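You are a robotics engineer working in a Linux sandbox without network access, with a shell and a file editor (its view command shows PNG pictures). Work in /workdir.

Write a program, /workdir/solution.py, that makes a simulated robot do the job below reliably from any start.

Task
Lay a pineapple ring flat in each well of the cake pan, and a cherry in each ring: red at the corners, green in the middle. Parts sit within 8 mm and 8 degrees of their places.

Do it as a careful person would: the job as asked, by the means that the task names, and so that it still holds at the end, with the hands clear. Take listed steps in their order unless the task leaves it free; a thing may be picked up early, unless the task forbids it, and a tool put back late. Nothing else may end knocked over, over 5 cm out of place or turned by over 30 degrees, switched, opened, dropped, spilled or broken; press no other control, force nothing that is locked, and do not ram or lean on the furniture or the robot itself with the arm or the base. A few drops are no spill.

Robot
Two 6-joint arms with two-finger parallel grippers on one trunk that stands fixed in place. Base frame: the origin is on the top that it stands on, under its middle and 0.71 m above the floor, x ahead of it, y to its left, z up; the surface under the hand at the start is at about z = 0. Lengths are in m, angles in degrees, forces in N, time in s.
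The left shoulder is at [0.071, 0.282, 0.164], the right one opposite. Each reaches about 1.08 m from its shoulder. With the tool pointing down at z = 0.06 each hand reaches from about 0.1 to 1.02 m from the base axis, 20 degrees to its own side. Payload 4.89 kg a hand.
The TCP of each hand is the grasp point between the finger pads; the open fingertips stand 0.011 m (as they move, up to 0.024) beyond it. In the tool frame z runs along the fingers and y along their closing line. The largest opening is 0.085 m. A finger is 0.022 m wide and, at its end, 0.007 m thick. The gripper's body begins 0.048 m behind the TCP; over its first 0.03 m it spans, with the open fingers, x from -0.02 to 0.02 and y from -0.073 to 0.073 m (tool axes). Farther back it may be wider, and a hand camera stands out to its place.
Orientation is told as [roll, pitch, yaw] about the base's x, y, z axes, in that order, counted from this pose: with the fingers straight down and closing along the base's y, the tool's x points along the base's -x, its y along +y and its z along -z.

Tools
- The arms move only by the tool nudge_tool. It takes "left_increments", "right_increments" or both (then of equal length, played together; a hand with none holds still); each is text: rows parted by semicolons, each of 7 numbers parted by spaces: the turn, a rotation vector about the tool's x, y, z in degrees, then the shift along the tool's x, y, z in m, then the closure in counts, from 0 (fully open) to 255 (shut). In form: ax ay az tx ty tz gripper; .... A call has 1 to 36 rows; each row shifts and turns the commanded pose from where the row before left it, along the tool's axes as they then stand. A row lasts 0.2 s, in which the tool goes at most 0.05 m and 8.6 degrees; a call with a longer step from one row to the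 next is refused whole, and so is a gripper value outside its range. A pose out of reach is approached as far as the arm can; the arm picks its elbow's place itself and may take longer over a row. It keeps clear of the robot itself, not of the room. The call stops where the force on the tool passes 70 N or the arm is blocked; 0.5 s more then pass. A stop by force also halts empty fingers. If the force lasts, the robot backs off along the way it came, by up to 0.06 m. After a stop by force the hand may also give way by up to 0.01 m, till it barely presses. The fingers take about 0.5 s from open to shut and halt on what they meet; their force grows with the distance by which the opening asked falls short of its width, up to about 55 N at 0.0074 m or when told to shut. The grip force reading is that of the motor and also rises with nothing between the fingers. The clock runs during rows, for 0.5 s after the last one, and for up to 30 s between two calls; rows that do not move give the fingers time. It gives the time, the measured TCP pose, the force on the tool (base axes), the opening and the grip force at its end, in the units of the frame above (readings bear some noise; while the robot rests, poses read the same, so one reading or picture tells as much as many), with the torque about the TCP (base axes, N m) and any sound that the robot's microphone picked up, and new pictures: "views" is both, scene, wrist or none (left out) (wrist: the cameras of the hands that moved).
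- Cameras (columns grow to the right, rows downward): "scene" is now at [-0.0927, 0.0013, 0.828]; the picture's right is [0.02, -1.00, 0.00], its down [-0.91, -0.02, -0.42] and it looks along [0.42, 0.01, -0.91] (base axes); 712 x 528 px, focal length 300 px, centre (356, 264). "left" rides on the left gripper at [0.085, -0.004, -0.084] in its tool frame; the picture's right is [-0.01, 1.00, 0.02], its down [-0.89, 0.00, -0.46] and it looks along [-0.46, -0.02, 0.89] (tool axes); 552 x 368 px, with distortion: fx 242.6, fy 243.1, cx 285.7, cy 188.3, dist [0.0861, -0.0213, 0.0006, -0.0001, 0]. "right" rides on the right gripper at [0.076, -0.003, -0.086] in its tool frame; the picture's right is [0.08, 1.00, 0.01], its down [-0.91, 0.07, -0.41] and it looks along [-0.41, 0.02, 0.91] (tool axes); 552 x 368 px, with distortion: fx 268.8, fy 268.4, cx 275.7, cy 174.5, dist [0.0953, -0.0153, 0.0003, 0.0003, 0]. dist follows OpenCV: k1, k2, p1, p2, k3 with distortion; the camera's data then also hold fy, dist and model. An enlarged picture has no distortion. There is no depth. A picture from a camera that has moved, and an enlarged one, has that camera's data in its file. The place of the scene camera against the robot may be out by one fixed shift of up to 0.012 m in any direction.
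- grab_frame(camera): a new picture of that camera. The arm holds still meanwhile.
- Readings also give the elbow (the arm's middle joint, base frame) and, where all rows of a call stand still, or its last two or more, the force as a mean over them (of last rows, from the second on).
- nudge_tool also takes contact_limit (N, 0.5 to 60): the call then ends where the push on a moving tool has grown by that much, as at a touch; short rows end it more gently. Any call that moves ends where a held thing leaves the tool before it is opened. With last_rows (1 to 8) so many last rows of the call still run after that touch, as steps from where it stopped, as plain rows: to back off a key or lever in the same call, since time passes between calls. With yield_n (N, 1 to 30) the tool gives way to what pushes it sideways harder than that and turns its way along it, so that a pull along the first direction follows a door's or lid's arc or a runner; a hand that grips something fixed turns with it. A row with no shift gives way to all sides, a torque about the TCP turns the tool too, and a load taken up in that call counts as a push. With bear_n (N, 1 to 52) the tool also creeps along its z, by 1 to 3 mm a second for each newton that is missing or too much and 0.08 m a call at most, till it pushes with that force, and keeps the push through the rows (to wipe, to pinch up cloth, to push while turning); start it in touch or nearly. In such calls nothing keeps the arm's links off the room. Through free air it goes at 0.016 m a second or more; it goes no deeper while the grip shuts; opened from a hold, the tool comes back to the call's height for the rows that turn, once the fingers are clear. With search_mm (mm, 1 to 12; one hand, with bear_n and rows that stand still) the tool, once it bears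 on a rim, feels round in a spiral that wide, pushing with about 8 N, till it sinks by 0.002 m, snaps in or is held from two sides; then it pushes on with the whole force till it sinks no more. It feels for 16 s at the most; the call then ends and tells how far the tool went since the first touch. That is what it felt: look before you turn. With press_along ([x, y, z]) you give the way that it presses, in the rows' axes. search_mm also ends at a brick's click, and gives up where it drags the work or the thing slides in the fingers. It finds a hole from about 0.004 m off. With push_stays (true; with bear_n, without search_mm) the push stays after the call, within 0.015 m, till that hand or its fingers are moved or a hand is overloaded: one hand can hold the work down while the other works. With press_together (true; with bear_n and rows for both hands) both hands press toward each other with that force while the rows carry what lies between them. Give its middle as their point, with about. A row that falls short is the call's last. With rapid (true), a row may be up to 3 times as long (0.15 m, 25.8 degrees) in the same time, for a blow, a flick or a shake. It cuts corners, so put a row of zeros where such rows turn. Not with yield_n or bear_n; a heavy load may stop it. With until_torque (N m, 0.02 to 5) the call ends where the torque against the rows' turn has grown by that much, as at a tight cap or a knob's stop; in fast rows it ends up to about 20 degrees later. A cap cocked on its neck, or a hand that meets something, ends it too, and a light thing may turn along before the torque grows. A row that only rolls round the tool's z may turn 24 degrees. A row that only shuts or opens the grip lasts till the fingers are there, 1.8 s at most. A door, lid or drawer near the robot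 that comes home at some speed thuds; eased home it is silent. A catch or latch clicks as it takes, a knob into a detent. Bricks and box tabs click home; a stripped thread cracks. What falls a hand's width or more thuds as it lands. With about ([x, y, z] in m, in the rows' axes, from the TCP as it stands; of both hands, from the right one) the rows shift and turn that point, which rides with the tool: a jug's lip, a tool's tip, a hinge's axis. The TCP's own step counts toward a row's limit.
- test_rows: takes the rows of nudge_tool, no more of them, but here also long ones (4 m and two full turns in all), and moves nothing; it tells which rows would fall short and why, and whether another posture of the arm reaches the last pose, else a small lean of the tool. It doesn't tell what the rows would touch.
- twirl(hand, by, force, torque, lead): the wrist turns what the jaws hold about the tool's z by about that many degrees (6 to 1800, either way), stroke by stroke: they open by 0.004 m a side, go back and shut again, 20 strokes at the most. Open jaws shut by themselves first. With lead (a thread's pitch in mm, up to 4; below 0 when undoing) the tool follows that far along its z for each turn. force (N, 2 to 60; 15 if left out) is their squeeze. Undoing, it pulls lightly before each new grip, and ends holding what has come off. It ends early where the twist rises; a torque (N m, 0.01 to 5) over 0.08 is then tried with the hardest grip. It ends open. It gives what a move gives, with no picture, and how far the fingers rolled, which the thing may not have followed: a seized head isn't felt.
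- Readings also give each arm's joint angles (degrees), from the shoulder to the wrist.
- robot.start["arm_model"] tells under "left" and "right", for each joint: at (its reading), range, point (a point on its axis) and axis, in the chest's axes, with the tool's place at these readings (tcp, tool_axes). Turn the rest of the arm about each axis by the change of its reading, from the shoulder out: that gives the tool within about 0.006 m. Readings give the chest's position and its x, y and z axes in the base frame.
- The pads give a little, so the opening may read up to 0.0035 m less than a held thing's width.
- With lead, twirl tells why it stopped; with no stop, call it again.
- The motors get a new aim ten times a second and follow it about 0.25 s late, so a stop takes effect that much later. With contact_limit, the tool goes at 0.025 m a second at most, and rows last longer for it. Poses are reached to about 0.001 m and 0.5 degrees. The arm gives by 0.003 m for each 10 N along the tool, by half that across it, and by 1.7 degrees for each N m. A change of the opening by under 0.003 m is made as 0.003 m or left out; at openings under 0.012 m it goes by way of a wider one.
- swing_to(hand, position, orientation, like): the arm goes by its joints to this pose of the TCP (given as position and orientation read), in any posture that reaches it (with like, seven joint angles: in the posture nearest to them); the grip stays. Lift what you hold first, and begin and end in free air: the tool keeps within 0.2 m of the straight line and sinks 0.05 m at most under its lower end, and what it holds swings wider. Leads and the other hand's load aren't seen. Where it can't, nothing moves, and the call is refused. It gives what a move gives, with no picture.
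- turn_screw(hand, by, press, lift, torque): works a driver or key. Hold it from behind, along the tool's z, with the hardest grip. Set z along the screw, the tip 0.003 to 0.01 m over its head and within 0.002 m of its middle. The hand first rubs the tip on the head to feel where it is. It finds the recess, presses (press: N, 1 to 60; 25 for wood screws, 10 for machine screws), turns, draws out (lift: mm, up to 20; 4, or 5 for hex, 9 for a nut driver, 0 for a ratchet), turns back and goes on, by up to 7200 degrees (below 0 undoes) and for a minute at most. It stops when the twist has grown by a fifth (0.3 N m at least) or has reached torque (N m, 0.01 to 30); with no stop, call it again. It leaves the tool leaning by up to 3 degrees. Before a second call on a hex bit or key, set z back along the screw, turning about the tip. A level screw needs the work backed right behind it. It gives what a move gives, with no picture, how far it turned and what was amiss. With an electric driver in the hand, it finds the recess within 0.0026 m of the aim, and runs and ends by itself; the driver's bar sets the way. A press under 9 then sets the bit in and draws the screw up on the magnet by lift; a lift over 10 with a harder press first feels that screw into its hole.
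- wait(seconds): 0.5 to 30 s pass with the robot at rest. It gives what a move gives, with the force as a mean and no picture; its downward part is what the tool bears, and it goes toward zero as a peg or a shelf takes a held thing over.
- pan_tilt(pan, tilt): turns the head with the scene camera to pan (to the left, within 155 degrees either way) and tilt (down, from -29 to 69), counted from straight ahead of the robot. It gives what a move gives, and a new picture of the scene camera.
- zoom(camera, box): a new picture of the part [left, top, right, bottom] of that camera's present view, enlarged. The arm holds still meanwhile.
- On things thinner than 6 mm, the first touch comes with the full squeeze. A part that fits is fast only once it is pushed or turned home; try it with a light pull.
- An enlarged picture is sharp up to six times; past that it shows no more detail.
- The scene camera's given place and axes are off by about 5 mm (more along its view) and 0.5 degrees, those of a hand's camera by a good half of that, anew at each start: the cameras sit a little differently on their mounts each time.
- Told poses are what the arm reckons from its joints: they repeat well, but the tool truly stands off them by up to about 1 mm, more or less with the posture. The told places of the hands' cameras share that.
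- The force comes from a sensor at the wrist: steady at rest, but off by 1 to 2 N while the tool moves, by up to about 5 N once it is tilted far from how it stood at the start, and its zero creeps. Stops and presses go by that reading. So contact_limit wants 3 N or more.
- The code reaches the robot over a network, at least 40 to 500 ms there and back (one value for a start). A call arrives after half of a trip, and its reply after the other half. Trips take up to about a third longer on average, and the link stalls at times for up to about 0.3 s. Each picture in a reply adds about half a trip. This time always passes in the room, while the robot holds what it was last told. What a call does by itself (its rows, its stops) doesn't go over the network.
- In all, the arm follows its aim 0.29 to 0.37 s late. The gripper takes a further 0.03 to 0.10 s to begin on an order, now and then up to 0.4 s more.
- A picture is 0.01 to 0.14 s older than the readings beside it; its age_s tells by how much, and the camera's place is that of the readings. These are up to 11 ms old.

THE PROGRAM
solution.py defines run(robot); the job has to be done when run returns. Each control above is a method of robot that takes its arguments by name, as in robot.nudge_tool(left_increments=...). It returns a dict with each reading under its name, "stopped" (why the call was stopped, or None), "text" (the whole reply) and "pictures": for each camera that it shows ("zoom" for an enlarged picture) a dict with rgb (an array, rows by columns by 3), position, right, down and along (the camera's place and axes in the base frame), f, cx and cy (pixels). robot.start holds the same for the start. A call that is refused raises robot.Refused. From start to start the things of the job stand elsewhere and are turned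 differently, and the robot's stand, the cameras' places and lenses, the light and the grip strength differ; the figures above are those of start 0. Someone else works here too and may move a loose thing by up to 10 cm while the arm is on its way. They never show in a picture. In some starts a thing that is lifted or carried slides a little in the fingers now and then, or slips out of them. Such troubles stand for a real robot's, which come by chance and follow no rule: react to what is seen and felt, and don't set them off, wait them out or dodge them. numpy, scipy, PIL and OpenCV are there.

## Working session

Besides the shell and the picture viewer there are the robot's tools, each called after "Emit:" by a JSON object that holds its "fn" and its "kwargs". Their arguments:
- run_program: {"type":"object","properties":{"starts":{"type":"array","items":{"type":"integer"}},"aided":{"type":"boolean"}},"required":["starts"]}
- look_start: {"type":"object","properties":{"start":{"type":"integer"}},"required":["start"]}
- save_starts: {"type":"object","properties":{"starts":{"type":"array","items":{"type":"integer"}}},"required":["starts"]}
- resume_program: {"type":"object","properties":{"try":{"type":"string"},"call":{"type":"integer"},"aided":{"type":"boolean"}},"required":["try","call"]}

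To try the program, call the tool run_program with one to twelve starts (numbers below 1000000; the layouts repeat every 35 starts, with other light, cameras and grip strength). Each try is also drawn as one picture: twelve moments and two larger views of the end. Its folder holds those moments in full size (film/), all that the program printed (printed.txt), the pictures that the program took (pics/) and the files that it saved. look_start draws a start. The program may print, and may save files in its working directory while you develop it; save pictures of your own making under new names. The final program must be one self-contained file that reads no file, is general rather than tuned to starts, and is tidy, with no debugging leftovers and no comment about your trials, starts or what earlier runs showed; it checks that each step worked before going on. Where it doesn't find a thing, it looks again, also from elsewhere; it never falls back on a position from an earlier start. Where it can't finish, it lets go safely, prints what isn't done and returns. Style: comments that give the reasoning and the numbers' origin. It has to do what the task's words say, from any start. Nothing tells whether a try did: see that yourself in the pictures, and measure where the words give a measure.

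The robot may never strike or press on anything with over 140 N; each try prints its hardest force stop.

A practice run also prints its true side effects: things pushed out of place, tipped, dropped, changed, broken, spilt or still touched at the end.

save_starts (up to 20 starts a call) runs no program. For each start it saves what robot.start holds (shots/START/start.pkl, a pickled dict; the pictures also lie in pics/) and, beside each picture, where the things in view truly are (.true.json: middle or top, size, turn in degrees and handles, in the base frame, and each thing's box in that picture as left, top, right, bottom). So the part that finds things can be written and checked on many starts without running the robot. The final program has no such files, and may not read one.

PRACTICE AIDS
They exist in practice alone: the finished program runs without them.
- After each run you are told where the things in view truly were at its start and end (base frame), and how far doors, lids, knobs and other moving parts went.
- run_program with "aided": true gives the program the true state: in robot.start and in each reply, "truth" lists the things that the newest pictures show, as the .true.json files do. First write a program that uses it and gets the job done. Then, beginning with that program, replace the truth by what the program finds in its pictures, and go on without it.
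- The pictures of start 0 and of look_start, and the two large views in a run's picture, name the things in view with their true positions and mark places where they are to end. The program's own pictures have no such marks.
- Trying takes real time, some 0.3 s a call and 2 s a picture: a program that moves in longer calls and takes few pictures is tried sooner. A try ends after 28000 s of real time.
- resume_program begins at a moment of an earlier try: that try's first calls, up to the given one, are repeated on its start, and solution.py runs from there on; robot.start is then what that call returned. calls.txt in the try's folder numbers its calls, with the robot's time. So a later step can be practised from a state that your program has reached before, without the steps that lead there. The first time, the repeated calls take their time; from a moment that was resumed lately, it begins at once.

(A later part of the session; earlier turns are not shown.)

```bash
cd /workdir/my; cat p2_vision.py
```

```text
# --------------------------------------------------------------------------------------------- seeing

# The kit changes size as a whole, so its widths are told as shares of the distance between two wells
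# (measured in enlarged pictures). They only start the fits; the real sizes are measured.
RIM, FLOOR, RING, CHERRY = 0.4545, 0.36, 0.306, 0.107  # radii
HOLE = 0.415  # of the ring's radius
RING_HEIGHT, CHERRY_HEIGHT = 0.445, 0.65  # of a well's depth
GRID = np.array([(i, j) for i in (-1, 0, 1) for j in (-0.5, 0.5)])
PAN_HALF = np.array([1.73, 1.05])


class View:
    """A picture with the camera's place; for a hand camera, also the hand's pose and what its fingers hide."""

    def __init__(self, picture, arm=None):
        self.picture, self.arm = picture, arm
        self.told_axes = Rotation.from_matrix([picture[k] for k in ("right", "down", "along")]).as_matrix()
        self.image = cv2.GaussianBlur(picture["rgb"].astype(np.float32), (0, 0), 0.7)
        self.focal = np.array([picture["f"], picture.get("fy", picture["f"])])
        self.middle = np.array([picture["cx"], picture["cy"]]) - 0.5
        self.lens = np.array(picture.get("dist", np.zeros(5)), float)
        self.clear = np.zeros(self.image.shape[:2], np.uint8)
        self.clear[3:-3, 3:-3] = 1
        self.correct(arm.mount_error if arm else np.zeros(6))
        if arm:
            self.tcp, self.tool, self.opening = arm.read("position"), arm.measured_axes(), float(arm.read("width"))
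            self.hide_fingers()

    def correct(self, error):
        """Apply the mount's error: a shift and a rotation vector (radians), in the camera's axes."""
        self.position = self.picture["position"] + error[:3] @ self.told_axes
        self.axes = Rotation.from_rotvec(error[3:]).as_matrix() @ self.told_axes

    def hide(self, points):
        corners = np.clip(self.project(points), -2000, 2000).astype(np.int32)
        cv2.fillConvexPoly(self.clear, cv2.convexHull(corners), 0)

    def hide_fingers(self):
        """Cross-sections (half width, inner y, outer y, z) of a finger and its links, 2 mm oversize."""
        gap, tip = self.opening / 2 - 0.0015, tip_reach(self.opening) + 0.002
        pad = [(0.013, gap, gap + 0.012, tip), (0.013, gap, gap + 0.023, tip - 0.04)]
        links = [(0.018, gap, gap + 0.03, tip - 0.036), (0.022, 0.008, 0.082, -0.06)]
        for side, part in itertools.product((-1, 1), (pad, links)):
            corners = [(x, side * y, z) for half, *ys, z in part for x in (-half, half) for y in ys]
            self.hide(self.tcp + np.array(corners) @ self.tool.T)

    def project(self, points):
        seen = (points - self.position) @ self.axes.T
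        depth = np.maximum(seen[..., 2], 1e-3)
        x, y = seen[..., 0] / depth, seen[..., 1] / depth
        k1, k2, p1, p2, _ = self.lens
        x, y = np.clip(x, -4, 4), np.clip(y, -4, 4)
        r2 = np.minimum(x * x + y * y, 3.0)  # the lens model folds back outside the picture
        grow = 1 + k1 * r2 + k2 * r2 * r2
        bent = [x * grow + 2 * p1 * x * y + p2 * (r2 + 2 * x * x), y * grow + p1 * (r2 + 2 * y * y) + 2 * p2 * x * y]
        return np.stack(bent, -1) * self.focal + self.middle

    def on_level(self, pixel, z):
        """The point at height z that a pixel shows, or None if its ray does not lead down."""
        bent = ((pixel - self.middle) / self.focal).reshape(1, 1, 2)
        ray = np.r_[cv2.undistortPoints(bent, np.eye(3), self.lens).ravel(), 1] @ self.axes
        return self.position + ray * (z - self.position[2]) / ray[2] if ray[2] < -0.2 else None

    def colours(self, pixels):
        return cv2.remap(self.image, pixels.astype(np.float32), None, cv2.INTER_LINEAR, borderMode=cv2.BORDER_REPLICATE)

    def shows(self, pixels):
        rows, columns = self.clear.shape
        spot = np.clip(np.rint(pixels), 0, [columns - 1, rows - 1]).astype(int)
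        return self.clear[spot[..., 1], spot[..., 0]] > 0

    def from_above(self, spots, z):
        """The picture redrawn on a level grid, as logarithms so that light and colour cast drop out of edges."""
        pixels = self.project(np.dstack([spots, np.full(spots.shape[:2], z)]))
        return np.log(self.colours(pixels) + 10), self.shows(pixels)


def level_grid(low, high, cell):
    return np.stack(np.meshgrid(*(np.arange(a, b, cell) for a, b in zip(low, high)), indexing="ij"), -1)


def turned(points, yaw):
    c, s = np.cos(np.radians(yaw)), np.sin(np.radians(yaw))
    return np.asarray(points) @ np.array([[c, s], [-s, c]])


def apart(a, b):
    """Distance as seen from above."""
    return np.linalg.norm(np.asarray(a)[..., :2] - np.asarray(b)[..., :2], axis=-1)


def tint(rgb, kind):
    """How strongly a colour is that of a part: about 1 for the part, 0 or less for steel."""
    r, g, b = np.moveaxis(np.log(rgb + 10), -1, 0)
    if kind == "red":
        return 1.3 * (r - g - 0.3 * np.maximum(g - b, 0) - 0.2)
    if kind == "green":
        return 1.5 * np.minimum(g - r, g - b + 0.2)
    return 1.5 * (g - b) - 2.5 * np.maximum(np.abs(r - g - 0.12) - 0.15, 0)


def circle(centre, radius, count=48):
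    """Points, tangents and outward directions of a level circle."""
    angle = np.linspace(0, 2 * np.pi, count, endpoint=False)
    outward = np.c_[np.cos(angle), np.sin(angle), np.zeros(count)]
    return centre + radius * outward, np.cross(UP, outward), outward


def find_edges(view, points, tangents, reach):
    """For each point of an outline, the strongest change of colour within reach pixels across it."""
    pixels = view.project(points)
    along = view.project(points + 1e-4 * tangents) - pixels
    along /= np.linalg.norm(along, axis=1, keepdims=True) + 1e-12
    across = along[:, ::-1] * [1, -1]
    offsets = np.arange(-reach - 1, reach + 1.01, 0.5)
    line = pixels[:, None] + offsets[:, None] * across[:, None]
    profile = sum(view.colours(line + k * along[:, None]) for k in (-1, 0, 1)) / 3
    change = np.linalg.norm(profile[:, 2:] - profile[:, :-2], axis=2)
    best = change[:, 1:-1].argmax(1) + 1
    before, peak, after = (change[np.arange(len(points)), best + k] for k in (-1, 0, 1))
    offset = offsets[best + 1] + 0.25 * np.clip((after - before) / (2 * peak - before - after + 1e-6), -1, 1)
    contrast = peak / (profile.mean((1, 2)) + 20)
    # Grain alone gives a contrast of about 0.03; a slope that still rises at the window's end is no edge.
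    weight = np.clip((contrast - 0.03) / 0.09, 0, 1) * (peak >= np.maximum(before, after))
    return pixels + offset[:, None] * across, across, weight


def fit_outline(outline, guess, spread, reaches=(5, 3, 2)):
    """Fit a model to the edges in the pictures.

    outline(values) lists (view, points, tangents, visible); spread says how far each value may stray from
    its guess (0 holds it). Returns the values and the share of the visible outline that lies on an edge.
    """
    guess, spread = np.array(guess, float), np.array(spread, float)
    free = np.diag(spread)[spread > 0]
    strayed, support = np.zeros(len(free)), 0.0
    for reach in reaches:
        parts = outline(guess + strayed @ free)
        visible = np.concatenate([part[3] for part in parts])
        if visible.sum() < 10:
            return guess, 0.0
        found = [find_edges(view, points, tangents, reach) for view, points, tangents, _ in parts]
        edge, across, weight = (np.concatenate(column)[visible] for column in zip(*found))

        def misses(s):
            pixels = np.concatenate([view.project(points) for view, points, *_ in outline(guess + s @ free)])
            return ((pixels[visible] - edge) * across).sum(1)

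        def residuals(s):
            # Cauchy weighting, so that shadows, glints and neighbours do not pull the fit.
            miss = misses(s) / (reach / 4)
            return np.r_[weight * np.sign(miss) * np.sqrt(np.log1p(miss ** 2)), s]

        strayed = least_squares(residuals, strayed, method="lm", max_nfev=12 * (len(free) + 1), ftol=1e-4).x
        support = np.mean((np.abs(misses(strayed)) < 1.0) & (weight > 0.1))
    return guess + strayed @ free, support


def circle_evidence(view, spots, z, radii):
    """For each radius: how well the edges round each spot follow a circle (up to 1), and the share in view."""
    cell = spots[1, 0, 0] - spots[0, 0, 0]
    image, shown = view.from_above(spots, z)
    dx, dy = np.gradient(cv2.GaussianBlur(image, (0, 0), 0.8), axis=(0, 1))
    energy = (dx * dx + dy * dy).sum(2)
    scale = shown / (energy + 3 * np.median(energy[shown]) + 1e-6) if shown.any() else 0 * energy
    # Doubling the edge's angle makes light-on-dark and dark-on-light count alike.
    cos2, sin2 = (dx * dx - dy * dy).sum(2) * scale, 2 * (dx * dy).sum(2) * scale
    for radius in radii:
        size = int(radius / cell) + 3
        x, y = np.mgrid[-size:size + 1, -size:size + 1]
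        band = np.exp(-(np.hypot(x, y) - radius / cell) ** 2)
        angle = 2 * np.arctan2(y, x)
        sums = [cv2.filter2D(a.astype(np.float32), -1, b * band / band.sum(), borderType=cv2.BORDER_CONSTANT)
                for a, b in ((cos2, np.cos(angle)), (sin2, np.sin(angle)), (shown, 1))]
        yield sums[0] + sums[1], sums[2]


def peaks(score, least, width):
    """Indices of the local maxima above least, the best first."""
    found = np.argwhere((score > least) & (score == cv2.dilate(score, np.ones((width, width), np.uint8))))
    return found[np.argsort(-score[tuple(found.T)])]


class Pan:
    """The pan's middle, the height of its top, its turn, the distance between wells and a rim's radius."""

    def __init__(self, values):
        self.values = np.array(values, float)
        self.centre, (self.top, self.yaw, self.pitch, self.rim) = self.values[:3], self.values[2:]
        self.wells = self.centre + np.c_[turned(GRID * self.pitch, self.yaw), np.zeros(6)]

    def outline(self, view):
        points, tangents, _ = circle(self.wells[:, None], self.rim)
        points = points.reshape(-1, 3)
        return view, points, np.tile(tangents, (6, 1)), view.shows(view.project(points))

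    def fitted(self, views, spread, reaches=(5, 3, 2)):
        values, support = fit_outline(lambda v: [Pan(v).outline(view) for view in views], self.values, spread, reaches)
        return Pan(values), support

    def well_at(self, point):
        distance = apart(self.wells, point)
        return int(distance.argmin()) if distance.min() < self.rim else None

    def outside(self, points):
        """How far points lie beyond the pan's edge; below 0 over the pan."""
        local = turned(np.asarray(points)[..., :2] - self.centre[:2], -self.yaw)
        return (np.abs(local) - PAN_HALF * self.pitch).max(-1)

    def gap(self, points):
        """About how far points are from the pan's metal. A well narrows by 0.3 mm for each mm of depth."""
        depth = self.top - points[..., 2]
        in_well = self.rim - 0.3 * depth - apart(points[..., None, :], self.wells).min(-1)
        return np.max([-depth, self.outside(points), in_well], 0)

    def hides(self, view, points):
        """Whether the line of sight to each point passes through the pan's top sheet."""
        share = (self.top - points[:, 2:]) / (view.position[2] - points[:, 2:])
        through = points + share * (view.position - points)
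        open_well = apart(through[:, None], self.wells).min(1) < self.rim - 0.002
        return (share[:, 0] > 0.005) & (self.outside(through) < 0.002) & ~open_well


def search_pan(views, low, high, top, pitches):
    """The best grid of two by three rims in this area of the table, or None."""
    cell = 0.0025
    spots = level_grid(low, high, cell)
    yaws = np.arange(0, 180, 2.0)
    best, best_score = None, 0.0
    evidence = [circle_evidence(view, spots, top, RIM * np.array(pitches)) for view in views]
    for pitch, *found in zip(pitches, *evidence):
        # A rim that should be in view and is not counts against a grid; one out of view counts nothing.
        score = sum(cv2.dilate(rims, np.ones((2, 2))) - 0.25 * shown for rims, shown in found)
        score /= np.maximum(sum(shown for _, shown in found), 1)
        nodes = np.array([turned(GRID * pitch / cell, yaw) for yaw in yaws])
        for well, place in itertools.product(peaks(score, 0.1, 9)[:6], range(6)):
            middles = well - nodes[:, place]
            cells = np.moveaxis(middles[:, None] + nodes, -1, 0)
            totals = ndimage.map_coordinates(score, cells, order=1).sum(1)
            if totals.max() > best_score:
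                k, best_score = totals.argmax(), totals.max()
                best = Pan([*(spots[0, 0] + middles[k] * cell), top, yaws[k], pitch, RIM * pitch])
    return best


def calibrate(views, pan):
    """Find how a hand camera really sits, from pictures of the pan taken with the hand turned.

    The pan must come out at one place in all of them. That leaves only the camera's height on the hand
    open. Returns the mount's error, the pan, and how well they fit.
    """
    def outline(values):
        for view in views:
            view.correct(values[:6])
        return [Pan(values[6:]).outline(view) for view in views]

    spread = [0.005] * 6 + [0.01, 0.01, 0.02, 3, 0.005, 0.003]
    values, support = fit_outline(outline, np.r_[np.zeros(6), pan.values], spread, (12, 8, 5, 3, 2))
    return values[:6], Pan(values[6:]), support


class Part:
    """A ring or a cherry: its middle, radius and height, and its tilt as a rotation vector (radians)."""

    def __init__(self, kind, values, support=0.0):
        self.kind, self.values, self.support = kind, np.r_[values, 0.0, 0.0][:7], support
        self.place, (self.radius, self.height) = self.values[:3], self.values[3:5]
        self.axes = cv2.Rodrigues(np.r_[self.values[5:], 0])[0]
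        self.tilt = np.degrees(np.hypot(*self.values[5:]))
        self.is_ring = kind == "ring"
        self.foot, self.top = self.place[2] - self.height / 2, self.place[2] + self.height / 2

    def moved_to(self, place):
        return Part(self.kind, [*place, *self.values[3:]], self.support)

    def ring_edges(self, eye):
        height = 0.78 * self.height  # its edges are rounded, so they show a little inside its faces
        for radius, sign in ((self.radius, 1), (self.radius * HOLE, -1)):
            top, tangents, outward = circle(UP * height / 2, radius, 48 if sign > 0 else 24)
            bottom = top - height * UP
            sight = eye - top
            # The angle under which the wall shows. Under 0.03 rad (8 pixels) its two edges get mixed up.
            wall = sign * height * (sight * outward).sum(1) / (sight * sight).sum(1)
            yield top, tangents, (wall < 0.003) | (wall > 0.03)
            through = bottom + (eye - bottom) * height / (eye[2] + height / 2)
            yield bottom, tangents, (wall > 0.03) & (sign * (apart(through, UP) - radius) > 0)

    def cherry_edges(self, eye):
        # A cherry is nearly a ball, a little flattened: its outline is that of a ball in stretched space.
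        size = np.array([self.radius, self.radius, self.height / 2])
        eye = eye / size
        facing = Rotation.from_euler("ZY", [np.arctan2(eye[1], eye[0]), np.arctan2(apart(eye, UP), eye[2])])
        _, tangents, outward = circle(np.zeros(3), 1, 32)
        points = eye / (eye @ eye) + np.sqrt(max(1 - 1 / (eye @ eye), 0)) * facing.apply(outward)
        yield points * size, facing.apply(tangents), np.ones(32, bool)

    def outline(self, view, pan=None):
        eye = (view.position - self.place) @ self.axes
        edges = self.ring_edges(eye) if self.is_ring else self.cherry_edges(eye)
        points, tangents, visible = (np.concatenate(column) for column in zip(*edges))
        points, tangents = self.place + points @ self.axes.T, tangents @ self.axes.T
        visible = visible & view.shows(view.project(points))
        return view, points, tangents, visible & ~pan.hides(view, points) if pan else visible

    def fitted(self, views, pan=None, z=0.0, radius=0.0, tilt=0.0, reaches=(5, 3, 2)):
        """Fit to the pictures; z, radius and tilt say how far those may stray."""
        spread = [0.005, 0.005, z, radius, 0] + [np.radians(tilt) * self.is_ring] * 2
        values, support = fit_outline(lambda v: [Part(self.kind, v).outline(view, pan) for view in views],
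                                      self.values, spread, reaches)
        return Part(self.kind, values, support)

    def tint_in(self, view):
        """How strongly the part's face has its colour in this picture."""
        middle = UP * self.height / 2 * self.is_ring
        shares = (0.6, 0.8) if self.is_ring else (0.3, 0.6)
        points = np.concatenate([circle(middle, self.radius * share, 16)[0] for share in shares])
        pixels = view.project(self.place + points @ self.axes.T)
        shown = view.shows(pixels)
        return np.median(tint(view.colours(pixels[None])[0], self.kind)[shown]) if shown.sum() >= 6 else 0.0


def disc_mean(image, shown, inner, outer):
    """Mean of what is in view between two radii (in cells) round each spot, and the share in view."""
    size = int(outer) + 1
    distance = np.hypot(*np.mgrid[-size:size + 1, -size:size + 1])
    band = ((distance >= inner) & (distance <= outer)).astype(np.float32)
    total, share = (cv2.filter2D(a.astype(np.float32), -1, band / band.sum(), borderType=cv2.BORDER_CONSTANT)
                    for a in (image * shown, shown))
    return total / np.maximum(share, 0.3), share


def search_parts(view, like, low, high, pan=None):
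    """All parts of the kind, size and level of like that one picture shows in this area."""
    cell = 0.0015
    spots = level_grid(low, high, cell)
    z, radius = like.top if like.is_ring else like.place[2], like.radius / cell
    image, shown = view.from_above(spots, z)
    colour = np.clip(tint(np.exp(image) - 10, like.kind), 0, 0.7) / 0.7
    if like.is_ring:
        # Some tables are as yellow as a ring, so shape leads and colour only has to agree.
        sizes = like.radius * np.array([0.95, 1, 1.05])
        outer, inner = (circle_evidence(view, spots, z, sizes * share) for share in (1, HOLE))
        score = np.max([np.minimum(a[0], b[0]) + 0.5 * np.maximum(a[0], b[0]) for a, b in zip(outer, inner)], 0)
        score *= np.clip(disc_mean(colour, shown, 0.55 * radius, 0.85 * radius)[0] * 3, 0, 1)
        least = 0.45
    else:
        score = disc_mean(colour, shown, 0, radius)[0] - disc_mean(colour, shown, 1.5 * radius, 2.1 * radius)[0]
        least = 0.35
    parts = []
    for index in peaks(score, least, 2 * int(radius) + 1)[:16]:
        part = like.moved_to([*spots[tuple(index)], like.place[2]]).fitted([view], pan, radius=0.001)
        alone = all(apart(part.place, other.place) > like.radius for other in parts)
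        if alone and part.support > 0.45 and abs(part.radius / like.radius - 1) < 0.2:
            parts.append(part)
    return parts


def gather_parts(views, like, low, high, pan):
    """The parts that two or more pictures agree on, lying anywhere from the table up to the pan's top."""
    sightings = [(view, part) for view in views for part in search_parts(view, like, low, high, pan)]
    heights = like.place[2] + np.arange(-0.01, 0.042, 0.002)[:, None]
    parts = []
    while len(sightings) > 1:
        rays = np.array([view.position + (part.place - view.position) * (heights - view.position[2])
                         / (part.place[2] - view.position[2]) for view, part in sightings])
        misses = apart(rays[:, None], rays[None])
        votes = np.exp(-(misses / 0.004) ** 2).sum(1)
        best, level = np.unravel_index(votes.argmax(), votes.shape)
        agree = misses[best, :, level] < 0.006
        witnesses = [view for (view, _), agrees in zip(sightings, agree) if agrees]
        sightings = [sighting for sighting, agrees in zip(sightings, agree) if not agrees]
        if len(witnesses) < 2:
            break
        part = like.moved_to(rays[best, level]).fitted(witnesses, pan, z=0.005, radius=0.0003, tilt=10)
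        alone = all(np.linalg.norm(part.place - other.place) > 0.7 * like.height for _, other in parts)
        if alone and part.support > 0.55 and abs(part.radius / like.radius - 1) < 0.15:
            parts.append((len(witnesses) * part.support, part))
    return [part for _, part in sorted(parts, key=lambda pair: -pair[0])]


def table_edges(views, z):
    """The table's right, back and left edge, each as an outward direction and a distance from the origin.

    They are the straight lines, square to each other, along which the colour changes for the longest way.
    """
    cell = 0.004
    spots = level_grid((-0.15, -0.95), (1.0, 0.95), cell)
    change, seen = np.zeros((3, *spots.shape[:2])), np.zeros(spots.shape[:2])
    for view in views:
        image, shown = view.from_above(spots, z)
        # Mostly hue, since shadows and grain change the brightness.
        image = cv2.GaussianBlur(image - 0.75 * image.mean(2, keepdims=True), (0, 0), 1.5)
        dx, dy = np.gradient(image, axis=(0, 1))
        tensor = np.array([(dx * dx).sum(2), (dx * dy).sum(2), (dy * dy).sum(2)])
        change += shown * tensor / (tensor[0] + tensor[2] + 0.015 ** 2)
        seen += shown

    def best_line(heading, distances, lengths):
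        normal, along = turned([[1, 0], [0, 1]], heading)
        line = distances[:, None, None] * normal + lengths[:, None] * along
        cells = np.moveaxis((line - spots[0, 0]) / cell, -1, 0)
        c, s = np.cos(np.radians(2 * heading)), np.sin(np.radians(2 * heading))
        total, count = (ndimage.map_coordinates(a, cells, order=1).sum(1)
                        for a in (c * (change[0] - change[2]) + 2 * s * change[1], seen))
        score = total / (count + len(lengths))
        return score.max(), normal, distances[score.argmax()]

    # The arms stand on the table, 0.42 m to each side.
    sideways, ahead, depth = np.arange(0.43, 0.85, 0.003), np.arange(0.55, 0.95, 0.003), np.arange(-0.05, 0.65, cell)
    options = [[best_line(yaw - 90, sideways, depth), best_line(yaw, ahead, np.arange(-0.55, 0.55, cell)),
                best_line(yaw + 90, sideways, -depth)] for yaw in np.arange(-25, 25.1, 0.5)]
    return [line[1:] for line in max(options, key=lambda lines: sum(line[0] for line in lines))]


def tall_points(views):
    """Points on things that stand over 5 cm high, by matching pictures of one camera level by level."""
    levels = np.r_[np.arange(-0.015, 0.14, 0.005), np.arange(0.14, 0.30, 0.003)]
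    found = []

    def mean(image):
        return cv2.blur(image, (7, 7))

    for view in views:
        pixels = np.stack(np.meshgrid(*(np.arange(0, n, 2.0) for n in view.clear.shape[::-1])), -1)
        flat = cv2.undistortPoints(((pixels - view.middle) / view.focal).reshape(-1, 1, 2), np.eye(3), view.lens)
        rays = (np.c_[flat[:, 0], np.ones(len(flat))] @ view.axes).reshape(*pixels.shape[:2], 3).astype(np.float32)
        rays /= np.minimum(rays[..., 2:], -0.2)
        own = np.log(view.colours(pixels).sum(2) + 30)
        own_spread = mean(own * own) - mean(own) ** 2
        likeness = np.zeros((len(levels), *own.shape), np.float32)
        witnesses = np.zeros_like(likeness)
        for (k, z), other in itertools.product(enumerate(levels), views):
            if other is not view:
                there = other.project(view.position + rays * (z - view.position[2]))
                shown = mean(other.shows(there).astype(np.float32)) > 0.99
                its = np.log(other.colours(there).sum(2) + 30)
                together = mean(own * its) - mean(own) * mean(its)
                likeness[k] += shown * 2 * together / (own_spread + mean(its * its) - mean(its) ** 2 + 0.03 ** 2)
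                witnesses[k] += shown
        likeness /= np.maximum(witnesses, 1.3)
        height = levels[likeness.argmax(0)]
        low = levels < 0.05
        sure = (likeness.max(0) > 0.72) & (likeness.max(0) > likeness[low].max(0) + 0.2) & (witnesses[low].min(0) > 0)
        sure &= mean(view.shows(pixels).astype(np.float32)) > 0.99
        found.append((view.position + rays * (height[..., None] - view.position[2]))[sure])
    return found
```

```bash
cd /workdir/my; cat p3_plan.py
```

```text
# ------------------------------------------------------------------------------------------- planning

# Balls that cover a hand, as (x, y, z, radius) in the tool's axes: fingers, knuckles, camera, then
# the gripper's body up to the wrist.
HAND_BALLS = np.array([(0, -0.035, -0.015, 0.018), (0, 0.035, -0.015, 0.018), (0, -0.05, -0.06, 0.024),
                       (0, 0.05, -0.06, 0.024), (0.082, 0, -0.095, 0.03), (0, 0, -0.1, 0.042),
                       (0, 0, -0.15, 0.042), (0, 0, -0.2, 0.042), (0, 0, -0.27, 0.05)])
RADII = np.r_[HAND_BALLS[:, 3], 0.05, 0.045, 0.06, 0.06]  # with both ends of the wrist's and the elbow's barrel
PARKED = (0.46, 0.22, 0.55, 0, 0)  # the idle hand waits above the working one's wrist


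def mirrored(pose, arm):
    """A pose of the left hand, as it applies to this arm."""
    return np.multiply(pose, [1, arm.side, 1, arm.side, 1])


def shortfall(clearance, wanted):
    """A cost: 0 with the wanted clearance, 1 at a touch, and more beyond."""
    return np.maximum(1 - clearance / wanted, 0) ** 2


def from_segment(points, start, end):
    """For each pose, the distances of its points from its segment."""
    points, line = points - start[:, None], (end - start)[:, None]
    share = np.clip((points * line).sum(2) / (line * line).sum(2), 0, 1)
    return np.linalg.norm(points - share[..., None] * line, axis=2)


def posture(arm, poses):
    """For each pose: the middles of the balls that cover the arm, its heading, its shoulder and its stretch."""
    axes = frames(poses)
    hand = poses[:, None, :3] + HAND_BALLS[:, :3] @ axes.transpose(0, 2, 1)
    centre = poses[:, :3] - HAND * axes[..., 2] - arm.base
    swing = np.arcsin(SIDE_OFFSET / np.maximum(apart(centre, UP), SIDE_OFFSET))
    heading = np.arctan2(centre[:, 1], centre[:, 0]) + arm.side * swing
    ahead = np.c_[np.cos(heading), np.sin(heading), 0 * heading]
    inward = arm.side * np.cross(ahead, UP)
    link = arm.side * np.cross(inward, axes[..., 2])
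    wrist = centre - WRIST_LINK * link / np.linalg.norm(link, axis=1, keepdims=True)
    reach = (wrist * ahead).sum(1)
    stretch = np.hypot(reach, wrist[:, 2])
    bend = (UPPER_ARM ** 2 + stretch ** 2 - FOREARM ** 2) / (2 * UPPER_ARM * stretch)
    rise = (np.arctan2(wrist[:, 2], reach) + np.arccos(np.clip(bend, -1, 1)))[:, None]
    elbow = UPPER_ARM * (np.cos(rise) * ahead + np.sin(rise) * UP)
    joints = np.stack([wrist, wrist - 0.147 * inward, elbow + 0.027 * inward, elbow + 0.147 * inward], 1)
    return np.concatenate([hand, arm.base + joints], 1), np.degrees(heading), arm.base + 0.138 * inward, stretch


def pad_point(part, aside):
    """Where the part's middle lies in the hand. Its sides are round, so the pads reach half way down to its foot."""
    return np.stack(np.broadcast_arrays(aside, 0.0, tip_reach(2 * part.radius) - part.height / 4), -1)


def around(pose, margin):
    return [np.add(pose, [x, y, 0, 0, 0]) for x, y in ((margin, 0), (0, margin), (-margin, 0), (0, -margin), (0, 0))]


def pose_for(place, in_hand, attitude):
    """The pose with this yaw and lean that brings a point of the hand to a place."""
    attitude = np.asarray(attitude, float)
    pose = np.concatenate([np.zeros((*attitude.shape[:-1], 3)), attitude], -1)
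    pose[..., :3] = place - (frames(pose) @ in_hand[..., None])[..., 0]
    return pose


class Room:
    """What the arms have to keep off: the walls round the table, the things on it, and the robot itself."""

    CELL, LOW, HIGH = 0.01, (-0.3, -1.0), (1.2, 1.0)

    def __init__(self, arms, edges, tall):
        self.arms, self.edges = arms, edges
        self.spots = level_grid(self.LOW, self.HIGH, self.CELL)
        # Tops are seldom matched, so what shows above 5 cm is taken as a jar of 13 cm, and what shows
        # above a jar as high as the leaflet, 30 cm. Two pictures must agree, as single ones have specks.
        self.taken = {}
        for seen_above, height in ((0.05, 0.13), (0.145, 0.3)):
            marks = [self.marked(points[points[:, 2] >= seen_above]) for points in tall]
            witnesses = sum(ndimage.maximum_filter(mark, 3).astype(int) for mark in marks)
            self.taken[height] = np.any(marks, 0) & (witnesses >= 2)
        self.to_things, self.to_work = {}, None

    def marked(self, points):
        edges = [np.r_[line, line[-1] + self.CELL] - self.CELL / 2 for line in (self.spots[:, 0, 0], self.spots[0, :, 1])]
        return np.histogram2d(points[:, 0], points[:, 1], edges)[0] >= 2

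    def note_work(self, pan, parts):
        """Nothing tall stands on the pan or among the parts; nearer than 0.2 m only the robot itself was seen."""
        work = pan.outside(self.spots) < 0.015
        for part in parts:
            work |= apart(self.spots, part.place) < part.radius + 0.03
        self.to_work = ndimage.distance_transform_edt(~work) * self.CELL
        for height, taken in self.taken.items():
            taken = taken & ~work & (self.spots[..., 0] > 0.2)
            taken[-1, -1] = True
            self.to_things[height] = (ndimage.distance_transform_edt(~taken) - 0.5) * self.CELL

    def cost(self, arm, poses):
        """How crowded the arm is in each pose: under about 1 it has room, from about 10 on it touches."""
        balls, heading, shoulder, stretch = posture(arm, poses)
        other = self.arms[arm is self.arms[0]]
        other_balls, _, other_shoulder, _ = posture(other, mirrored(PARKED, other)[None])
        hand, size, z = balls[:, :len(HAND_BALLS)], HAND_BALLS[:, 3], balls[..., 2]

        # The robot keeps its hands this far from its upper arms, their feet and the head's post, and it
        # cannot fold an arm tighter than this (measured with test_rows, which has the last word).
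        own = [from_segment(hand, shoulder, balls[:, -1]) - 0.097,
               from_segment(hand, other_shoulder, other_balls[:, -1]) - 0.097, apart(hand, UP) - 0.03]
        own += [from_segment(hand, foot[None] * [1, 1, 0], foot[None]) - 0.085 for foot in (arm.base, other.base)]
        cost = 10 * shortfall((np.array(own) - size).min((0, 2)), 0.015)
        folded = np.min([stretch - 0.155, 0.8 - stretch, apart(hand[:, -1], arm.base) - 0.19], 0)
        cost += 10 * shortfall(folded, 0.015)
        cost += 10 * shortfall(170 - np.abs(poses[:, 3] - heading), 20)
        between = np.linalg.norm(balls[:, :, None] - other_balls, axis=3) - RADII[:, None] - RADII
        cost += 10 * shortfall(between.min((1, 2)), 0.06)

        # Walls stand right at the table's right and back edge; at its left there is only a counter.
        for (normal, distance), height in zip(self.edges, (np.inf, np.inf, 0.25)):
            clearance = np.maximum(distance - balls[..., :2] @ normal, z - height) - RADII
            cost += 10 * shortfall(clearance.min(1), 0.04)

        cells = np.moveaxis((balls[..., :2] - self.LOW) / self.CELL, -1, 0)
        unknown = ndimage.map_coordinates(self.to_work, cells, order=1, mode="nearest")
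        for height, to_things in self.to_things.items():
            aside = ndimage.map_coordinates(to_things, cells, order=1, mode="nearest")
            cost += 10 * shortfall((np.hypot(aside, np.maximum(z - height, 0)) - RADII).min(1), 0.04)
            # Glass may have been missed, so the hand's low parts had better stay over the work.
            cost += 5 * (unknown * (z - RADII < height)).max(1) * (1 if height < 0.2 else 0.3)
        return cost

    def ways(self, arm, start, goal):
        """Ways from one pose to another, the freest, lowest and shortest first, each with its cost."""
        ways = []
        detours = ((0, 0), (0.07, 0), (0.14, 0), (-0.07, 0), (0, 0.07), (0, -0.07))
        for level, detour, turn in itertools.product((0, 0.18, 0.35), detours, (0.5, 0, 1)):
            up, over = (raised(pose, max(level - pose[2], 0)) for pose in (start, goal))
            middle = np.r_[(up[:3] + over[:3]) / 2 + (*detour, 0), up[3:] + turn * (over[3:] - up[3:])]
            ways.append([start, up, middle, over, goal])
        ways = np.array(ways)
        legs = np.diff(ways, axis=1)
        samples = ways[:, :-1, None] + legs[:, :, None] * np.linspace(0, 1, 8)[1:, None]
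        crowding = self.cost(arm, samples.reshape(-1, 5)).reshape(len(ways), -1)
        length = np.maximum(np.linalg.norm(legs[..., :3], axis=2), np.linalg.norm(legs[..., 3:], axis=2) / 1000).sum(1)
        cost = crowding.max(1) + crowding.mean(1) + 4 * length
        return [(ways[k, 1:], crowding[k].max()) for k in np.argsort(cost, kind="stable")]

    def free_way(self, arm, start, goal, before=(), after=()):
        """The best way that the robot confirms, when it comes between the given poses; or None."""
        ways = self.ways(arm, start, goal)
        bearable = [way for way, crowding in ways if crowding < max(6, ways[0][1] + 1)]
        # Neighbours in the ranking fail alike, so the trials are spread over it.
        for rank in (0, 1, 3, 7, 15, 30):
            if rank < len(bearable) and arm.can_follow([*before, *bearable[rank], *after]):
                return bearable[rank]
        return None


def finger_room(poses, opening, others, pan):
    """For each pose, the gap between the fingertips and the nearest other part or the pan."""
    tip = tip_reach(opening)
    # A finger is about 4 mm thicker 15 mm above its tip.
    corners = np.array([(x, side * (opening / 2 + y), tip - up) for x in (-PAD_HALF, 0, PAD_HALF) for side in (-1, 1)
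                        for y, up in ((0, 0), (PAD_THICK, 0), (PAD_THICK + 0.004, 0.015))])
    points = poses[:, None, :3] + corners @ frames(poses).transpose(0, 2, 1)
    gaps = [np.maximum(apart(points, part.place) - part.radius, points[..., 2] - part.top) for part in others]
    return np.min(gaps + [pan.gap(points)], axis=(0, 2))


def fit_fingers(part, attitudes, others, pan):
    """For each attitude, the best way for the fingers round a part: its cost, the part's place in the hand,
    and how much wider than the part they come down.
    """
    # A leaning pad takes the part nearer to its low corner, so that this corner stays off the tray.
    usual = -0.006 * np.minimum(attitudes[:, 1] / 20, 1)
    choices = np.array(list(itertools.product((0, -0.003, -0.006, -0.008, 0.004, 0.008), (0.01, 0.0045))))
    costs = []
    for aside, clearance in choices:
        poses = pose_for(part.place, pad_point(part, aside), attitudes)
        room = finger_room(poses, 2 * part.radius + clearance, others, pan)
        too_low = np.maximum(aside - usual, 0) * np.sin(np.radians(attitudes[:, 1]))
        costs.append(6 * np.sqrt(shortfall(room, 0.005)) + 200 * np.abs(aside - usual) + 3000 * too_low + (clearance < 0.01))
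    aside, clearance = choices[np.argmin(costs, 0)].T
    # A tilted ring is taken across its level diameter.
    slope = np.abs(np.cross(frames(poses)[..., 1], np.r_[part.values[5:], 0])[:, 2]) * (part.tilt > 8)
    return np.min(costs, 0) + 20 * slope, pad_point(part, aside), clearance
```

```bash
cd /workdir/my; sed -n 1,400p p4_job.py
```

```text
# -------------------------------------------------------------------------------------------- the job

KINDS = ("ring", "red", "green")  # in the leaflet's order
NAMES = {"ring": "pineapple ring", "red": "red cherry", "green": "green cherry"}
WELLS_FOR = {"ring": range(6), "red": (0, 1, 4, 5), "green": (2, 3)}
TABLE_AREA = (-0.1, -0.72), (0.8, 0.72)
# Poses of the left hand; the right one mirrors them. They are above everything on the table, well inside
# its edges, and between them the hand cameras see all of it at least twice.
LOOKOUTS = [(0.47, 0.26, 0.35, 0, 0), (0.47, 0.16, 0.35, 0, 0), (0.4, 0.21, 0.35, 0, 0),
            (0.32, 0.16, 0.38, 0, 35), (0.32, 0.26, 0.38, 0, 35)]
# A part travels this far over its tray and over the pan's top: clear of both, with no long way to fall.
HOVER, ABOVE_PAN = 0.047, 0.025
POKING = 0.004  # the opening for touching and sliding things with the fingertips
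Grasp = namedtuple("Grasp", "arm approach in_hand clearance laying")


def near(place, reach):
    return place[:2] - reach, place[:2] + reach


class Load:
    """A part between the fingers: where it was taken, and its place and tilt in the tool's axes."""

    def __init__(self, arm, part):
        self.arm, self.origin = arm, arm.pose.copy()
        self.note(part)
        self.in_hand[1] = 0  # closing has centred it

    def note(self, part):
        self.part, axes = part, self.arm.measured_axes()
        self.in_hand, self.tilt = (part.place - self.arm.read("position")) @ axes, np.r_[part.values[5:], 0] @ axes

    def check(self, view):
        """See how the part now sits, and blank it out. One picture tells a ring's height, but not a cherry's."""
        values = [*view.tcp + view.tool @ self.in_hand, *self.part.values[3:5], *(view.tool @ self.tilt)[:2]]
        expected = Part(self.part.kind, values)
        freedom = dict(z=0.001, tilt=4) if expected.is_ring else dict(radius=0.001)
        seen = expected.fitted([view], **freedom, reaches=(12, 6, 3, 2))
        if self.arm.read("grasp_force") < 1 and (seen.support < 0.35 or seen.tint_in(view) < 0.25):
            raise Slipped(f"a {NAMES[seen.kind]} slipped out")
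        self.note(seen if seen.support > 0.5 else expected)
        outline = self.part.outline(view)[1]
        view.hide(outline + 0.002 * (outline - self.part.place) / self.part.radius)


class Job:
    def __init__(self, robot):
        self.robot = robot
        self.arms = [Arm(robot, "left"), Arm(robot, "right")]
        self.room = self.pan = None
        self.depth = 0.0295  # of a well; measured once the parts are found
        self.parts = []
        self.tried = []  # the place of each part that a hand set out for
        self.failed_lifts = 0  # in a row; each makes the next grip a little firmer
        self.load = None
        self.surveys = 0

    # ---- what is where

    def sample(self, kind, over=(0, 0)):
        """A part of this kit lying on a tray or on a well's floor, which are equally high."""
        radius, height = (RING, RING_HEIGHT) if kind == "ring" else (CHERRY, CHERRY_HEIGHT)
        height *= self.depth
        return Part(kind, [*over[:2], self.pan.top - self.depth + height / 2, radius * self.pan.pitch, height])

    def seat_of(self, part):
        """The well in which this part lies as the task asks, with a margin for the cameras; or None.

        A ring only starts up the sloping wall 6 mm from the middle, so one that is this near and low lies flat.
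        """
        well = self.pan.well_at(part.place)
        if well not in WELLS_FOR[part.kind] or apart(part.place, self.pan.wells[well]) > 0.007:
            return None
        return well if part.foot < self.pan.top - self.depth + 0.006 else None

    def seated(self, kind):
        """The parts of this kind that are in place, by their wells."""
        seats = {self.seat_of(part): part for part in self.parts if part.kind == kind}
        return {well: part for well, part in seats.items() if well is not None}

    def open_wells(self, kind):
        return [well for well in WELLS_FOR[kind] if well not in self.seated(kind)]

    def tries_at(self, place):
        return sum(apart(place, earlier) < 0.015 for earlier in self.tried)

    def view(self, arm):
        if arm.name not in arm.reply["pictures"]:
            arm.move([], look=True)
        return View(arm.reply["pictures"][arm.name], arm)

    def look_over_table(self):
        """Pictures of the whole table; each survey takes them from slightly different places."""
        shift = np.r_[0.025 * turned([1, 0], 110 * self.surveys) * (self.surveys > 0), 0, 0, 0]
        self.surveys += 1
        views = []
        for pose in LOOKOUTS:
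            ways = [[raised(arm.pose, max(0.35 - arm.pose[2], 0)), mirrored(pose + shift, arm)] for arm in self.arms]
            move_together(self.arms, ways, "wrist")
            views += [self.view(arm) for arm in self.arms]
        move_together(self.arms, [[mirrored(PARKED, arm)] for arm in self.arms])
        return views

    def look_over_pan(self, arm, pan):
        """Close pictures of the pan from four sides."""
        views = []
        for z, yaw in ((0.17, -130), (0.17, -40), (0.17, 50), (0.1, 0)):
            spots = pan.centre[:2] + level_grid((-0.08, -0.08), (0.081, 0.081), 0.02).reshape(-1, 2)
            poses = np.c_[spots, np.tile([z, yaw * arm.side, 0], (len(spots), 1))]
            self.go(arm, poses[np.argmin(self.room.cost(arm, poses) + 10 * apart(spots, pan.centre))], look=True)
            views.append(self.view(arm))
        return views

    def survey(self):
        """Find the pan and the parts; the first time also the room, and how the hand cameras sit."""
        views = self.look_over_table()
        # The pan is about 3 cm high, and its wells lie 8 to 12 cm apart.
        pan = search_pan(views[::2], (0.02, -0.42), (0.65, 0.42), 0.028, np.arange(0.078, 0.117, 0.003))
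        if pan:
            pan, support = pan.fitted(views[::2], [0.01, 0.01, 0.02, 3, 0.005, 0.003])
        if not pan or support < 0.35:
            raise Trouble("the pan was not found")
        self.room = Room(self.arms, table_edges(views, 0), tall_points(views[::2]) + tall_points(views[1::2]))
        self.room.note_work(pan, [])
        if self.pan:
            self.pan = Pan([*pan.centre[:2], self.pan.top, pan.yaw, *self.pan.values[4:]])
            self.inspect_pan()
        else:
            self.pan = Pan(np.mean([self.calibrate_camera(arm, pan).values for arm in self.arms[::-1]], 0))
            for view in views:
                view.correct(view.arm.mount_error)
        self.take_stock(views)

    def calibrate_camera(self, arm, pan):
        """Learn how this hand's camera sits; a light touch between four wells gives its height. Returns the pan."""
        views = self.look_over_pan(arm, pan)
        error, pan, support = calibrate(views, pan)
        if support < 0.45:
            raise Trouble(f"the {arm.name} camera's pictures of the pan do not agree")
        pose = min((self.poke_at(arm, wells.mean(0)) for wells in (pan.wells[:4], pan.wells[2:])), key=lambda o: o[0])[1]
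        self.go(arm, raised(pose, 0.02), opening=POKING)
        top = arm.touch_down(raised(pose, -0.016))
        arm.follow([raised(pose, 0.06)], stride=0.015, look=True)
        after = self.view(arm)
        after.correct(error)
        if top is None or pan.fitted([after], [0.003, 0.003, 0, 1, 0, 0])[1] < 0.45:
            raise Trouble("the pan is not where it was")
        arm.mount_error = error + np.r_[views[0].told_axes @ UP * (top - pan.top), 0, 0, 0]
        floors = [Part("red", [*well - self.depth * UP, 0.01, 0]) for well in pan.wells]
        arm.sugar_tint = max(np.median([floor.tint_in(view) for floor in floors for view in views]), 0)
        return Pan([*pan.centre[:2], top, *pan.values[3:]])

    def take_stock(self, views):
        """Add the parts that lie beside the pan, the surest first, until the kit is complete."""
        for kind in KINDS:
            known = [part for part in self.parts if part.kind == kind]
            found = [part for part in gather_parts(views, self.sample(kind), *TABLE_AREA, self.pan)
                     if self.pan.outside(part.place) > 0 and all(apart(part.place, k.place) > 0.012 for k in known)]
            self.parts += found[:max(len(WELLS_FOR[kind]) - len(known), 0)]
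        if self.parts and not self.tried:
            self.depth = float(np.clip(self.pan.top - np.median([part.foot for part in self.parts]), 0.025, 0.035))
        self.room.note_work(self.pan, [part for part in self.parts if part.support > 0.65])

    def inspect_pan(self):
        """Forget all parts, and note those that close pictures show in and on the pan."""
        views = self.look_over_pan(self.arms[int(self.pan.centre[1] > 0)], self.pan)
        self.parts = []
        self.follow_pan(views)
        found = [part for kind in KINDS for part in gather_parts(views, self.sample(kind), *near(self.pan.centre, 0.23), self.pan)
                 if self.pan.outside(part.place) < 0.01]
        self.parts = [part for part in found if part.is_ring]
        in_holes = [cherry for ring in self.seated("ring").values() if (cherry := self.cherry_in(ring, views))]
        holes = [ring.place for ring in self.seated("ring").values()]
        self.parts += in_holes + [part for part in found
                                  if not part.is_ring and all(apart(part.place, hole) > 0.009 for hole in holes)]

    def cherry_in(self, ring, views):
        """The cherry in this ring's hole, or None. Its outline merges with the hole's, so colour decides."""
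        for kind, least in (("red", views[0].arm.sugar_tint + 0.25), ("green", 0.3)):
            cherry = self.sample(kind, ring.place)
            tints = [cherry.tint_in(view) for view in views if cherry.outline(view, self.pan)[3].mean() > 0.7]
            if tints and np.percentile(tints, 35) > least:
                return cherry
        return None

    def follow_pan(self, views):
        """Bring the pan's place up to date, with what lies in it."""
        pan, support = self.pan.fitted(views, [0.005, 0.005, 0, 2, 0, 0], (8, 4, 2))
        if support < 0.45:
            raise Trouble("the pan is not where it was")
        for k, part in enumerate(self.parts):
            if self.pan.outside(part.place) < 0:
                carried = pan.centre[:2] + turned((part.place - self.pan.centre)[:2], pan.yaw - self.pan.yaw)
                self.parts[k] = Part(part.kind, [*carried, *part.values[2:]], part.support)
        self.pan = pan
        return support

    def find_again(self, part, view):
        """The part as this picture shows it, if it still lies about where it did."""
        found = search_parts(view, part, *near(part.place, 2.2 * part.radius + 0.015), self.pan)
        guesses = [part] + [part.moved_to(other.place) for other in found if apart(other.place, part.place) < 0.012]
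        seen = max((guess.fitted([view], self.pan, radius=0.0005) for guess in guesses), key=lambda fit: fit.support)
        if seen.support < 0.45 or seen.tint_in(view) < 0.15:
            raise Trouble(f"a {NAMES[part.kind]} is not where it was")
        return seen

    # ---- moving

    def way_to(self, arm, goal):
        """A free way to a pose, after the other arm has made room."""
        if goal[2] < PARKED[2]:
            self.park(self.arms[arm is self.arms[0]])
        way = self.room.free_way(arm, arm.pose, goal)
        if way is None:
            raise Trouble(f"the {arm.name} arm has no free way")
        return way

    def go(self, arm, goal, **options):
        arm.follow(self.way_to(arm, goal), **options)

    def park(self, arm):
        if np.linalg.norm(arm.pose[:3] - mirrored(PARKED, arm)[:3]) > 0.01:
            self.go(arm, mirrored(PARKED, arm), opening=WIDEST)

    def poke_at(self, arm, place):
        """The cost and the pose of the freest attitude in which the fingertips, nearly shut, are at a place."""
        attitudes = np.array(list(itertools.product(range(-180, 181, 15), (0, 10, 20, 30))))
        poses = pose_for(place, UP * tip_reach(POKING), attitudes)
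        poses[:, 2] += PAD_HALF * np.sin(np.radians(attitudes[:, 1]))
        cost = self.room.cost(arm, poses) + (attitudes[:, 1] / 15) ** 2 + np.abs(attitudes[:, 0] - arm.pose[3]) / 1000
        return cost.min(), poses[cost.argmin()]

    def plan(self, part, well):
        """Choose the arm, its attitude for taking the part and its yaw for laying it down.

        The lean stays the same throughout, so that the part stays level. It is needed close to an arm's foot.
        """
        yaws, leans = np.arange(-180, 181, 15.0), np.arange(0, 41, 10.0)
        attitudes = np.array([(yaw, lean) for lean in leans for yaw in yaws])
        fingers, in_hand, clearances = fit_fingers(part, attitudes, [p for p in self.parts if p is not part], self.pan)
        takes, lays = (pose_for(place, in_hand, attitudes) for place in (part.place, self.pan.wells[well]))
        options = []
        for arm in self.arms:
            take, lay = (np.maximum(self.room.cost(arm, poses), self.room.cost(arm, raised(poses, up)))
                         for poses, up in ((takes, HOVER), (lays, ABOVE_PAN)))
            take += fingers - fingers.min() + (attitudes[:, 1] / 20) ** 2 + np.abs(attitudes[:, 0] - arm.pose[3]) / 1000
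            turn = np.abs(yaws[:, None] - yaws) / 500
            total = take.reshape(len(leans), -1, 1) + lay.reshape(len(leans), 1, -1) + turn
            for k, costs in enumerate(total.reshape(len(attitudes), -1) + 3 * (arm.side * part.place[1] < 0)):
                options.append((costs.min(), arm, k, yaws[np.argsort(costs)[[0, 2]]]))
        options = sorted((option for option in options if option[0] < 30), key=lambda option: option[0])
        # The close looks will shift the poses by some millimetres, so there should be room round them.
        for margin, (_, arm, k, laying_yaws) in itertools.product((0.008, 0.002), options[:4] + options[4:40:3]):
            self.park(self.arms[arm is self.arms[0]])
            hover = raised(takes[k], HOVER)
            approach = self.room.free_way(arm, arm.pose, hover, after=around(hover, margin) + around(takes[k], margin))
            for yaw in laying_yaws if approach is not None else ():
                lay = pose_for(self.pan.wells[well], in_hand[k], (yaw, hover[4]))
                if self.room.free_way(arm, hover, raised(lay, ABOVE_PAN), approach, around(lay, margin)) is not None:
                    return Grasp(arm, approach, in_hand[k], clearances[k], lay[3:])
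        raise Trouble(f"a {NAMES[part.kind]} is out of reach")

    # ---- handling

    def grip(self, arm, part, clearance):
        """Close little by little until the pads just bear on the part.

        Little more than a millimetre further on, a cherry can burst and a ring buckles. Empty jaws read up to 0.4 N.
        """
        width = 2 * max(self.sample(part.kind).radius, part.radius) + 0.0005
        step, least = (2 * PER_COUNT, 1.4) if part.is_ring else (PER_COUNT, 0.65)
        for opening in np.arange(width, 0.88 * width - 0.002, -step):
            if arm.pinch(opening, clearance - 0.0005) > least + 0.3 * min(self.failed_lifts, 3):
                return
        raise Trouble(f"the fingers found no {NAMES[part.kind]}")

    def feel_for(self, arm, part, pose):
        """Come down beside the part until the fingertips touch what it lies on. Returns it at that height."""
        touched = arm.touch_down(raised(pose, -part.height / 4 - 0.004))
        # A touch well above where the camera puts the part's foot is a tray's rim or a neighbour.
        if touched is None or touched > part.foot + 0.0035 or part.tilt > 8 or self.pan.outside(part.place) < 0:
            return part
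        if abs(self.pan.top - self.depth - touched) < 0.005:
            arm.tray_heights.append(touched)
            self.depth = self.pan.top - np.median(arm.tray_heights)
        height = self.sample(part.kind).height
        return Part(part.kind, [*part.place[:2], touched + height / 2, part.radius, height])

    def take(self, part, grasp):
        arm, attitude, on_tray = grasp.arm, grasp.approach[-1][3:], self.sample(part.kind, part.place)
        arm.follow(grasp.approach, opening=2 * on_tray.radius + grasp.clearance, look=True)
        views = [self.view(arm)]
        seen = self.find_again(on_tray if abs(part.foot - on_tray.foot) < 0.004 and part.tilt < 8 else part, views[0])
        # A last look with the fingertips just over it; the two pictures together also give its height.
        arm.follow([raised(pose_for(seen.place, grasp.in_hand, attitude), seen.height + 0.003)], stride=0.015, look=True)
        views.append(self.view(arm))
        seen = self.find_again(seen, views[1]).fitted(views, self.pan, z=0.001, radius=0.0005)
        seen = self.feel_for(arm, seen, pose_for(seen.place, grasp.in_hand, attitude)).fitted(views, self.pan, radius=0.0005)
        pose = pose_for(seen.place, grasp.in_hand, attitude)
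        pose[2] = max(pose[2], arm.read("position")[2] + 0.0005)
        arm.follow([pose], stride=0.003)
        self.grip(arm, seen, grasp.clearance)
        self.load = Load(arm, seen)
        self.carry(raised(pose, HOVER), 0.012)
        self.parts.remove(part)

    def carry(self, goal, stride):
        """Move with the load, and see at the end that it came along. Returns that picture.

        So light a grip is sometimes taken for a loss, which stops the arm; the picture decides.
        """
        arm = self.load.arm
        for _ in range(8):
            stopped = arm.move(self.way_to(arm, goal) if apart(arm.pose, goal) > 0.015 else [goal], stride, look=True)
            view = self.view(arm)
            try:
                self.load.check(view)
            except Slipped:
                self.load = None
                raise
            if not stopped:
                return view
            if not lost_hold(stopped):
                break
        raise Trouble(stopped)

    def lay(self, well, attitude):
        """Lower the load into a well as far as the fingers fit, let go, and see how it lies."""
        load, target = self.load, self.pan.wells[well]
        arm, kind, ring = load.arm, load.part.kind, None
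        droop = load.part.radius * np.sin(np.radians(load.part.tilt))
        for height, stride in ((ABOVE_PAN, 0.03), (0.012 if kind == "ring" else 0.003, 0.01)):
            view = self.carry(raised(pose_for(target, load.in_hand, attitude), height + droop), stride)
            self.follow_pan([view])
            target = self.pan.wells[well].copy()
            if kind != "ring":
                # A cherry that misses the hole's middle by over 1.5 mm rolls in, so both are taken from one picture.
                ring = self.find_again(self.sample("ring", self.seated("ring")[well].place), view)
                target[:2] = ring.place[:2]
        level = pose_for(target, load.in_hand, attitude)
        # Beside a ring the fingers fit only 6 mm into the well; with a cherry they stop just over the ring.
        lowest = ring.top + 0.001 if ring else self.pan.top - 0.006
        release = raised(level, lowest - lowest_tip(level, arm.opening))
        if arm.touch_down(release) is not None:
            arm.move([raised(arm.pose, 0.001 if ring else 0.003)], stride=0.003)
        elif ring:
            arm.settle(release)
        arm.move([], opening=arm.opening + 0.004)
        self.load = None
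        arm.follow([raised(arm.pose, 0.02)], stride=0.008)
        arm.follow([raised(level, 0.055)], stride=0.02, opening=0.07, look=True)
        view = self.view(arm)
        self.follow_pan([view])
        laid = self.cherry_in(ring, [view]) if ring else self.find_again(self.sample(kind, target), view)
        if not laid or self.seat_of(laid) != well or (not ring and apart(laid.place, self.pan.wells[well]) > 0.005):
            raise Trouble(f"a {NAMES[kind]} did not come to lie in its place")
        self.parts.append(laid)

    def centre_ring(self, ring, well):
        """Slide a ring that lies askew in a well to its middle, with the fingertips resting lightly on its hole."""
        middle = self.sample("ring", self.pan.wells[well])
        (_, pose), arm = min(((self.poke_at(arm, ring.place), arm) for arm in self.arms), key=lambda option: option[0][0])
        self.go(arm, raised(pose, HOVER), opening=POKING, look=True)
        view = self.view(arm)
        self.follow_pan([view])
        seen = self.find_again(ring, view)
        arm.touch_down(pose + [*(seen.place - ring.place)[:2], 0, 0, 0])
        arm.move([arm.pose + [*(middle.place - seen.place)[:2], 0, 0, 0]], stride=0.001, bear_n=3)
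        arm.follow([raised(arm.pose, 0.08)], stride=0.01, look=True)
        self.parts = [part for part in self.parts if apart(part.place, ring.place) > 0.005]
        self.parts.append(self.find_again(middle, self.view(arm)))

    def next_task(self, patient):
        """The next part and its well, or None. Far wells come first, so no load passes over finished ones."""
        for kind in KINDS:
            wells = [well for well in self.open_wells(kind) if kind == "ring" or well in self.seated("ring")]
            loose = [part for part in self.parts
                     if part.kind == kind and self.seat_of(part) is None and self.tries_at(part.place) < 5]
            if wells and loose:
                part = min(loose, key=lambda part: self.pan.outside(part.place))
                return part, max(wells, key=lambda well: apart(self.pan.wells[well], np.mean([p.place for p in loose], 0)))
            if wells and patient:
                raise Trouble(f"a {NAMES[kind]} is missing")
        return None

    def work(self, patient):
        while task := self.next_task(patient):
            part, well = task
            self.tried.append(part.place)
            under = self.pan.well_at(part.place)
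            if part.is_ring and under in self.open_wells("ring") and part.place[2] < self.pan.top + 0.002:
                self.centre_ring(part, under)
                continue
            grasp = self.plan(part, well)
            try:
                self.take(part, grasp)
            except Slipped:
                self.failed_lifts += 1
```

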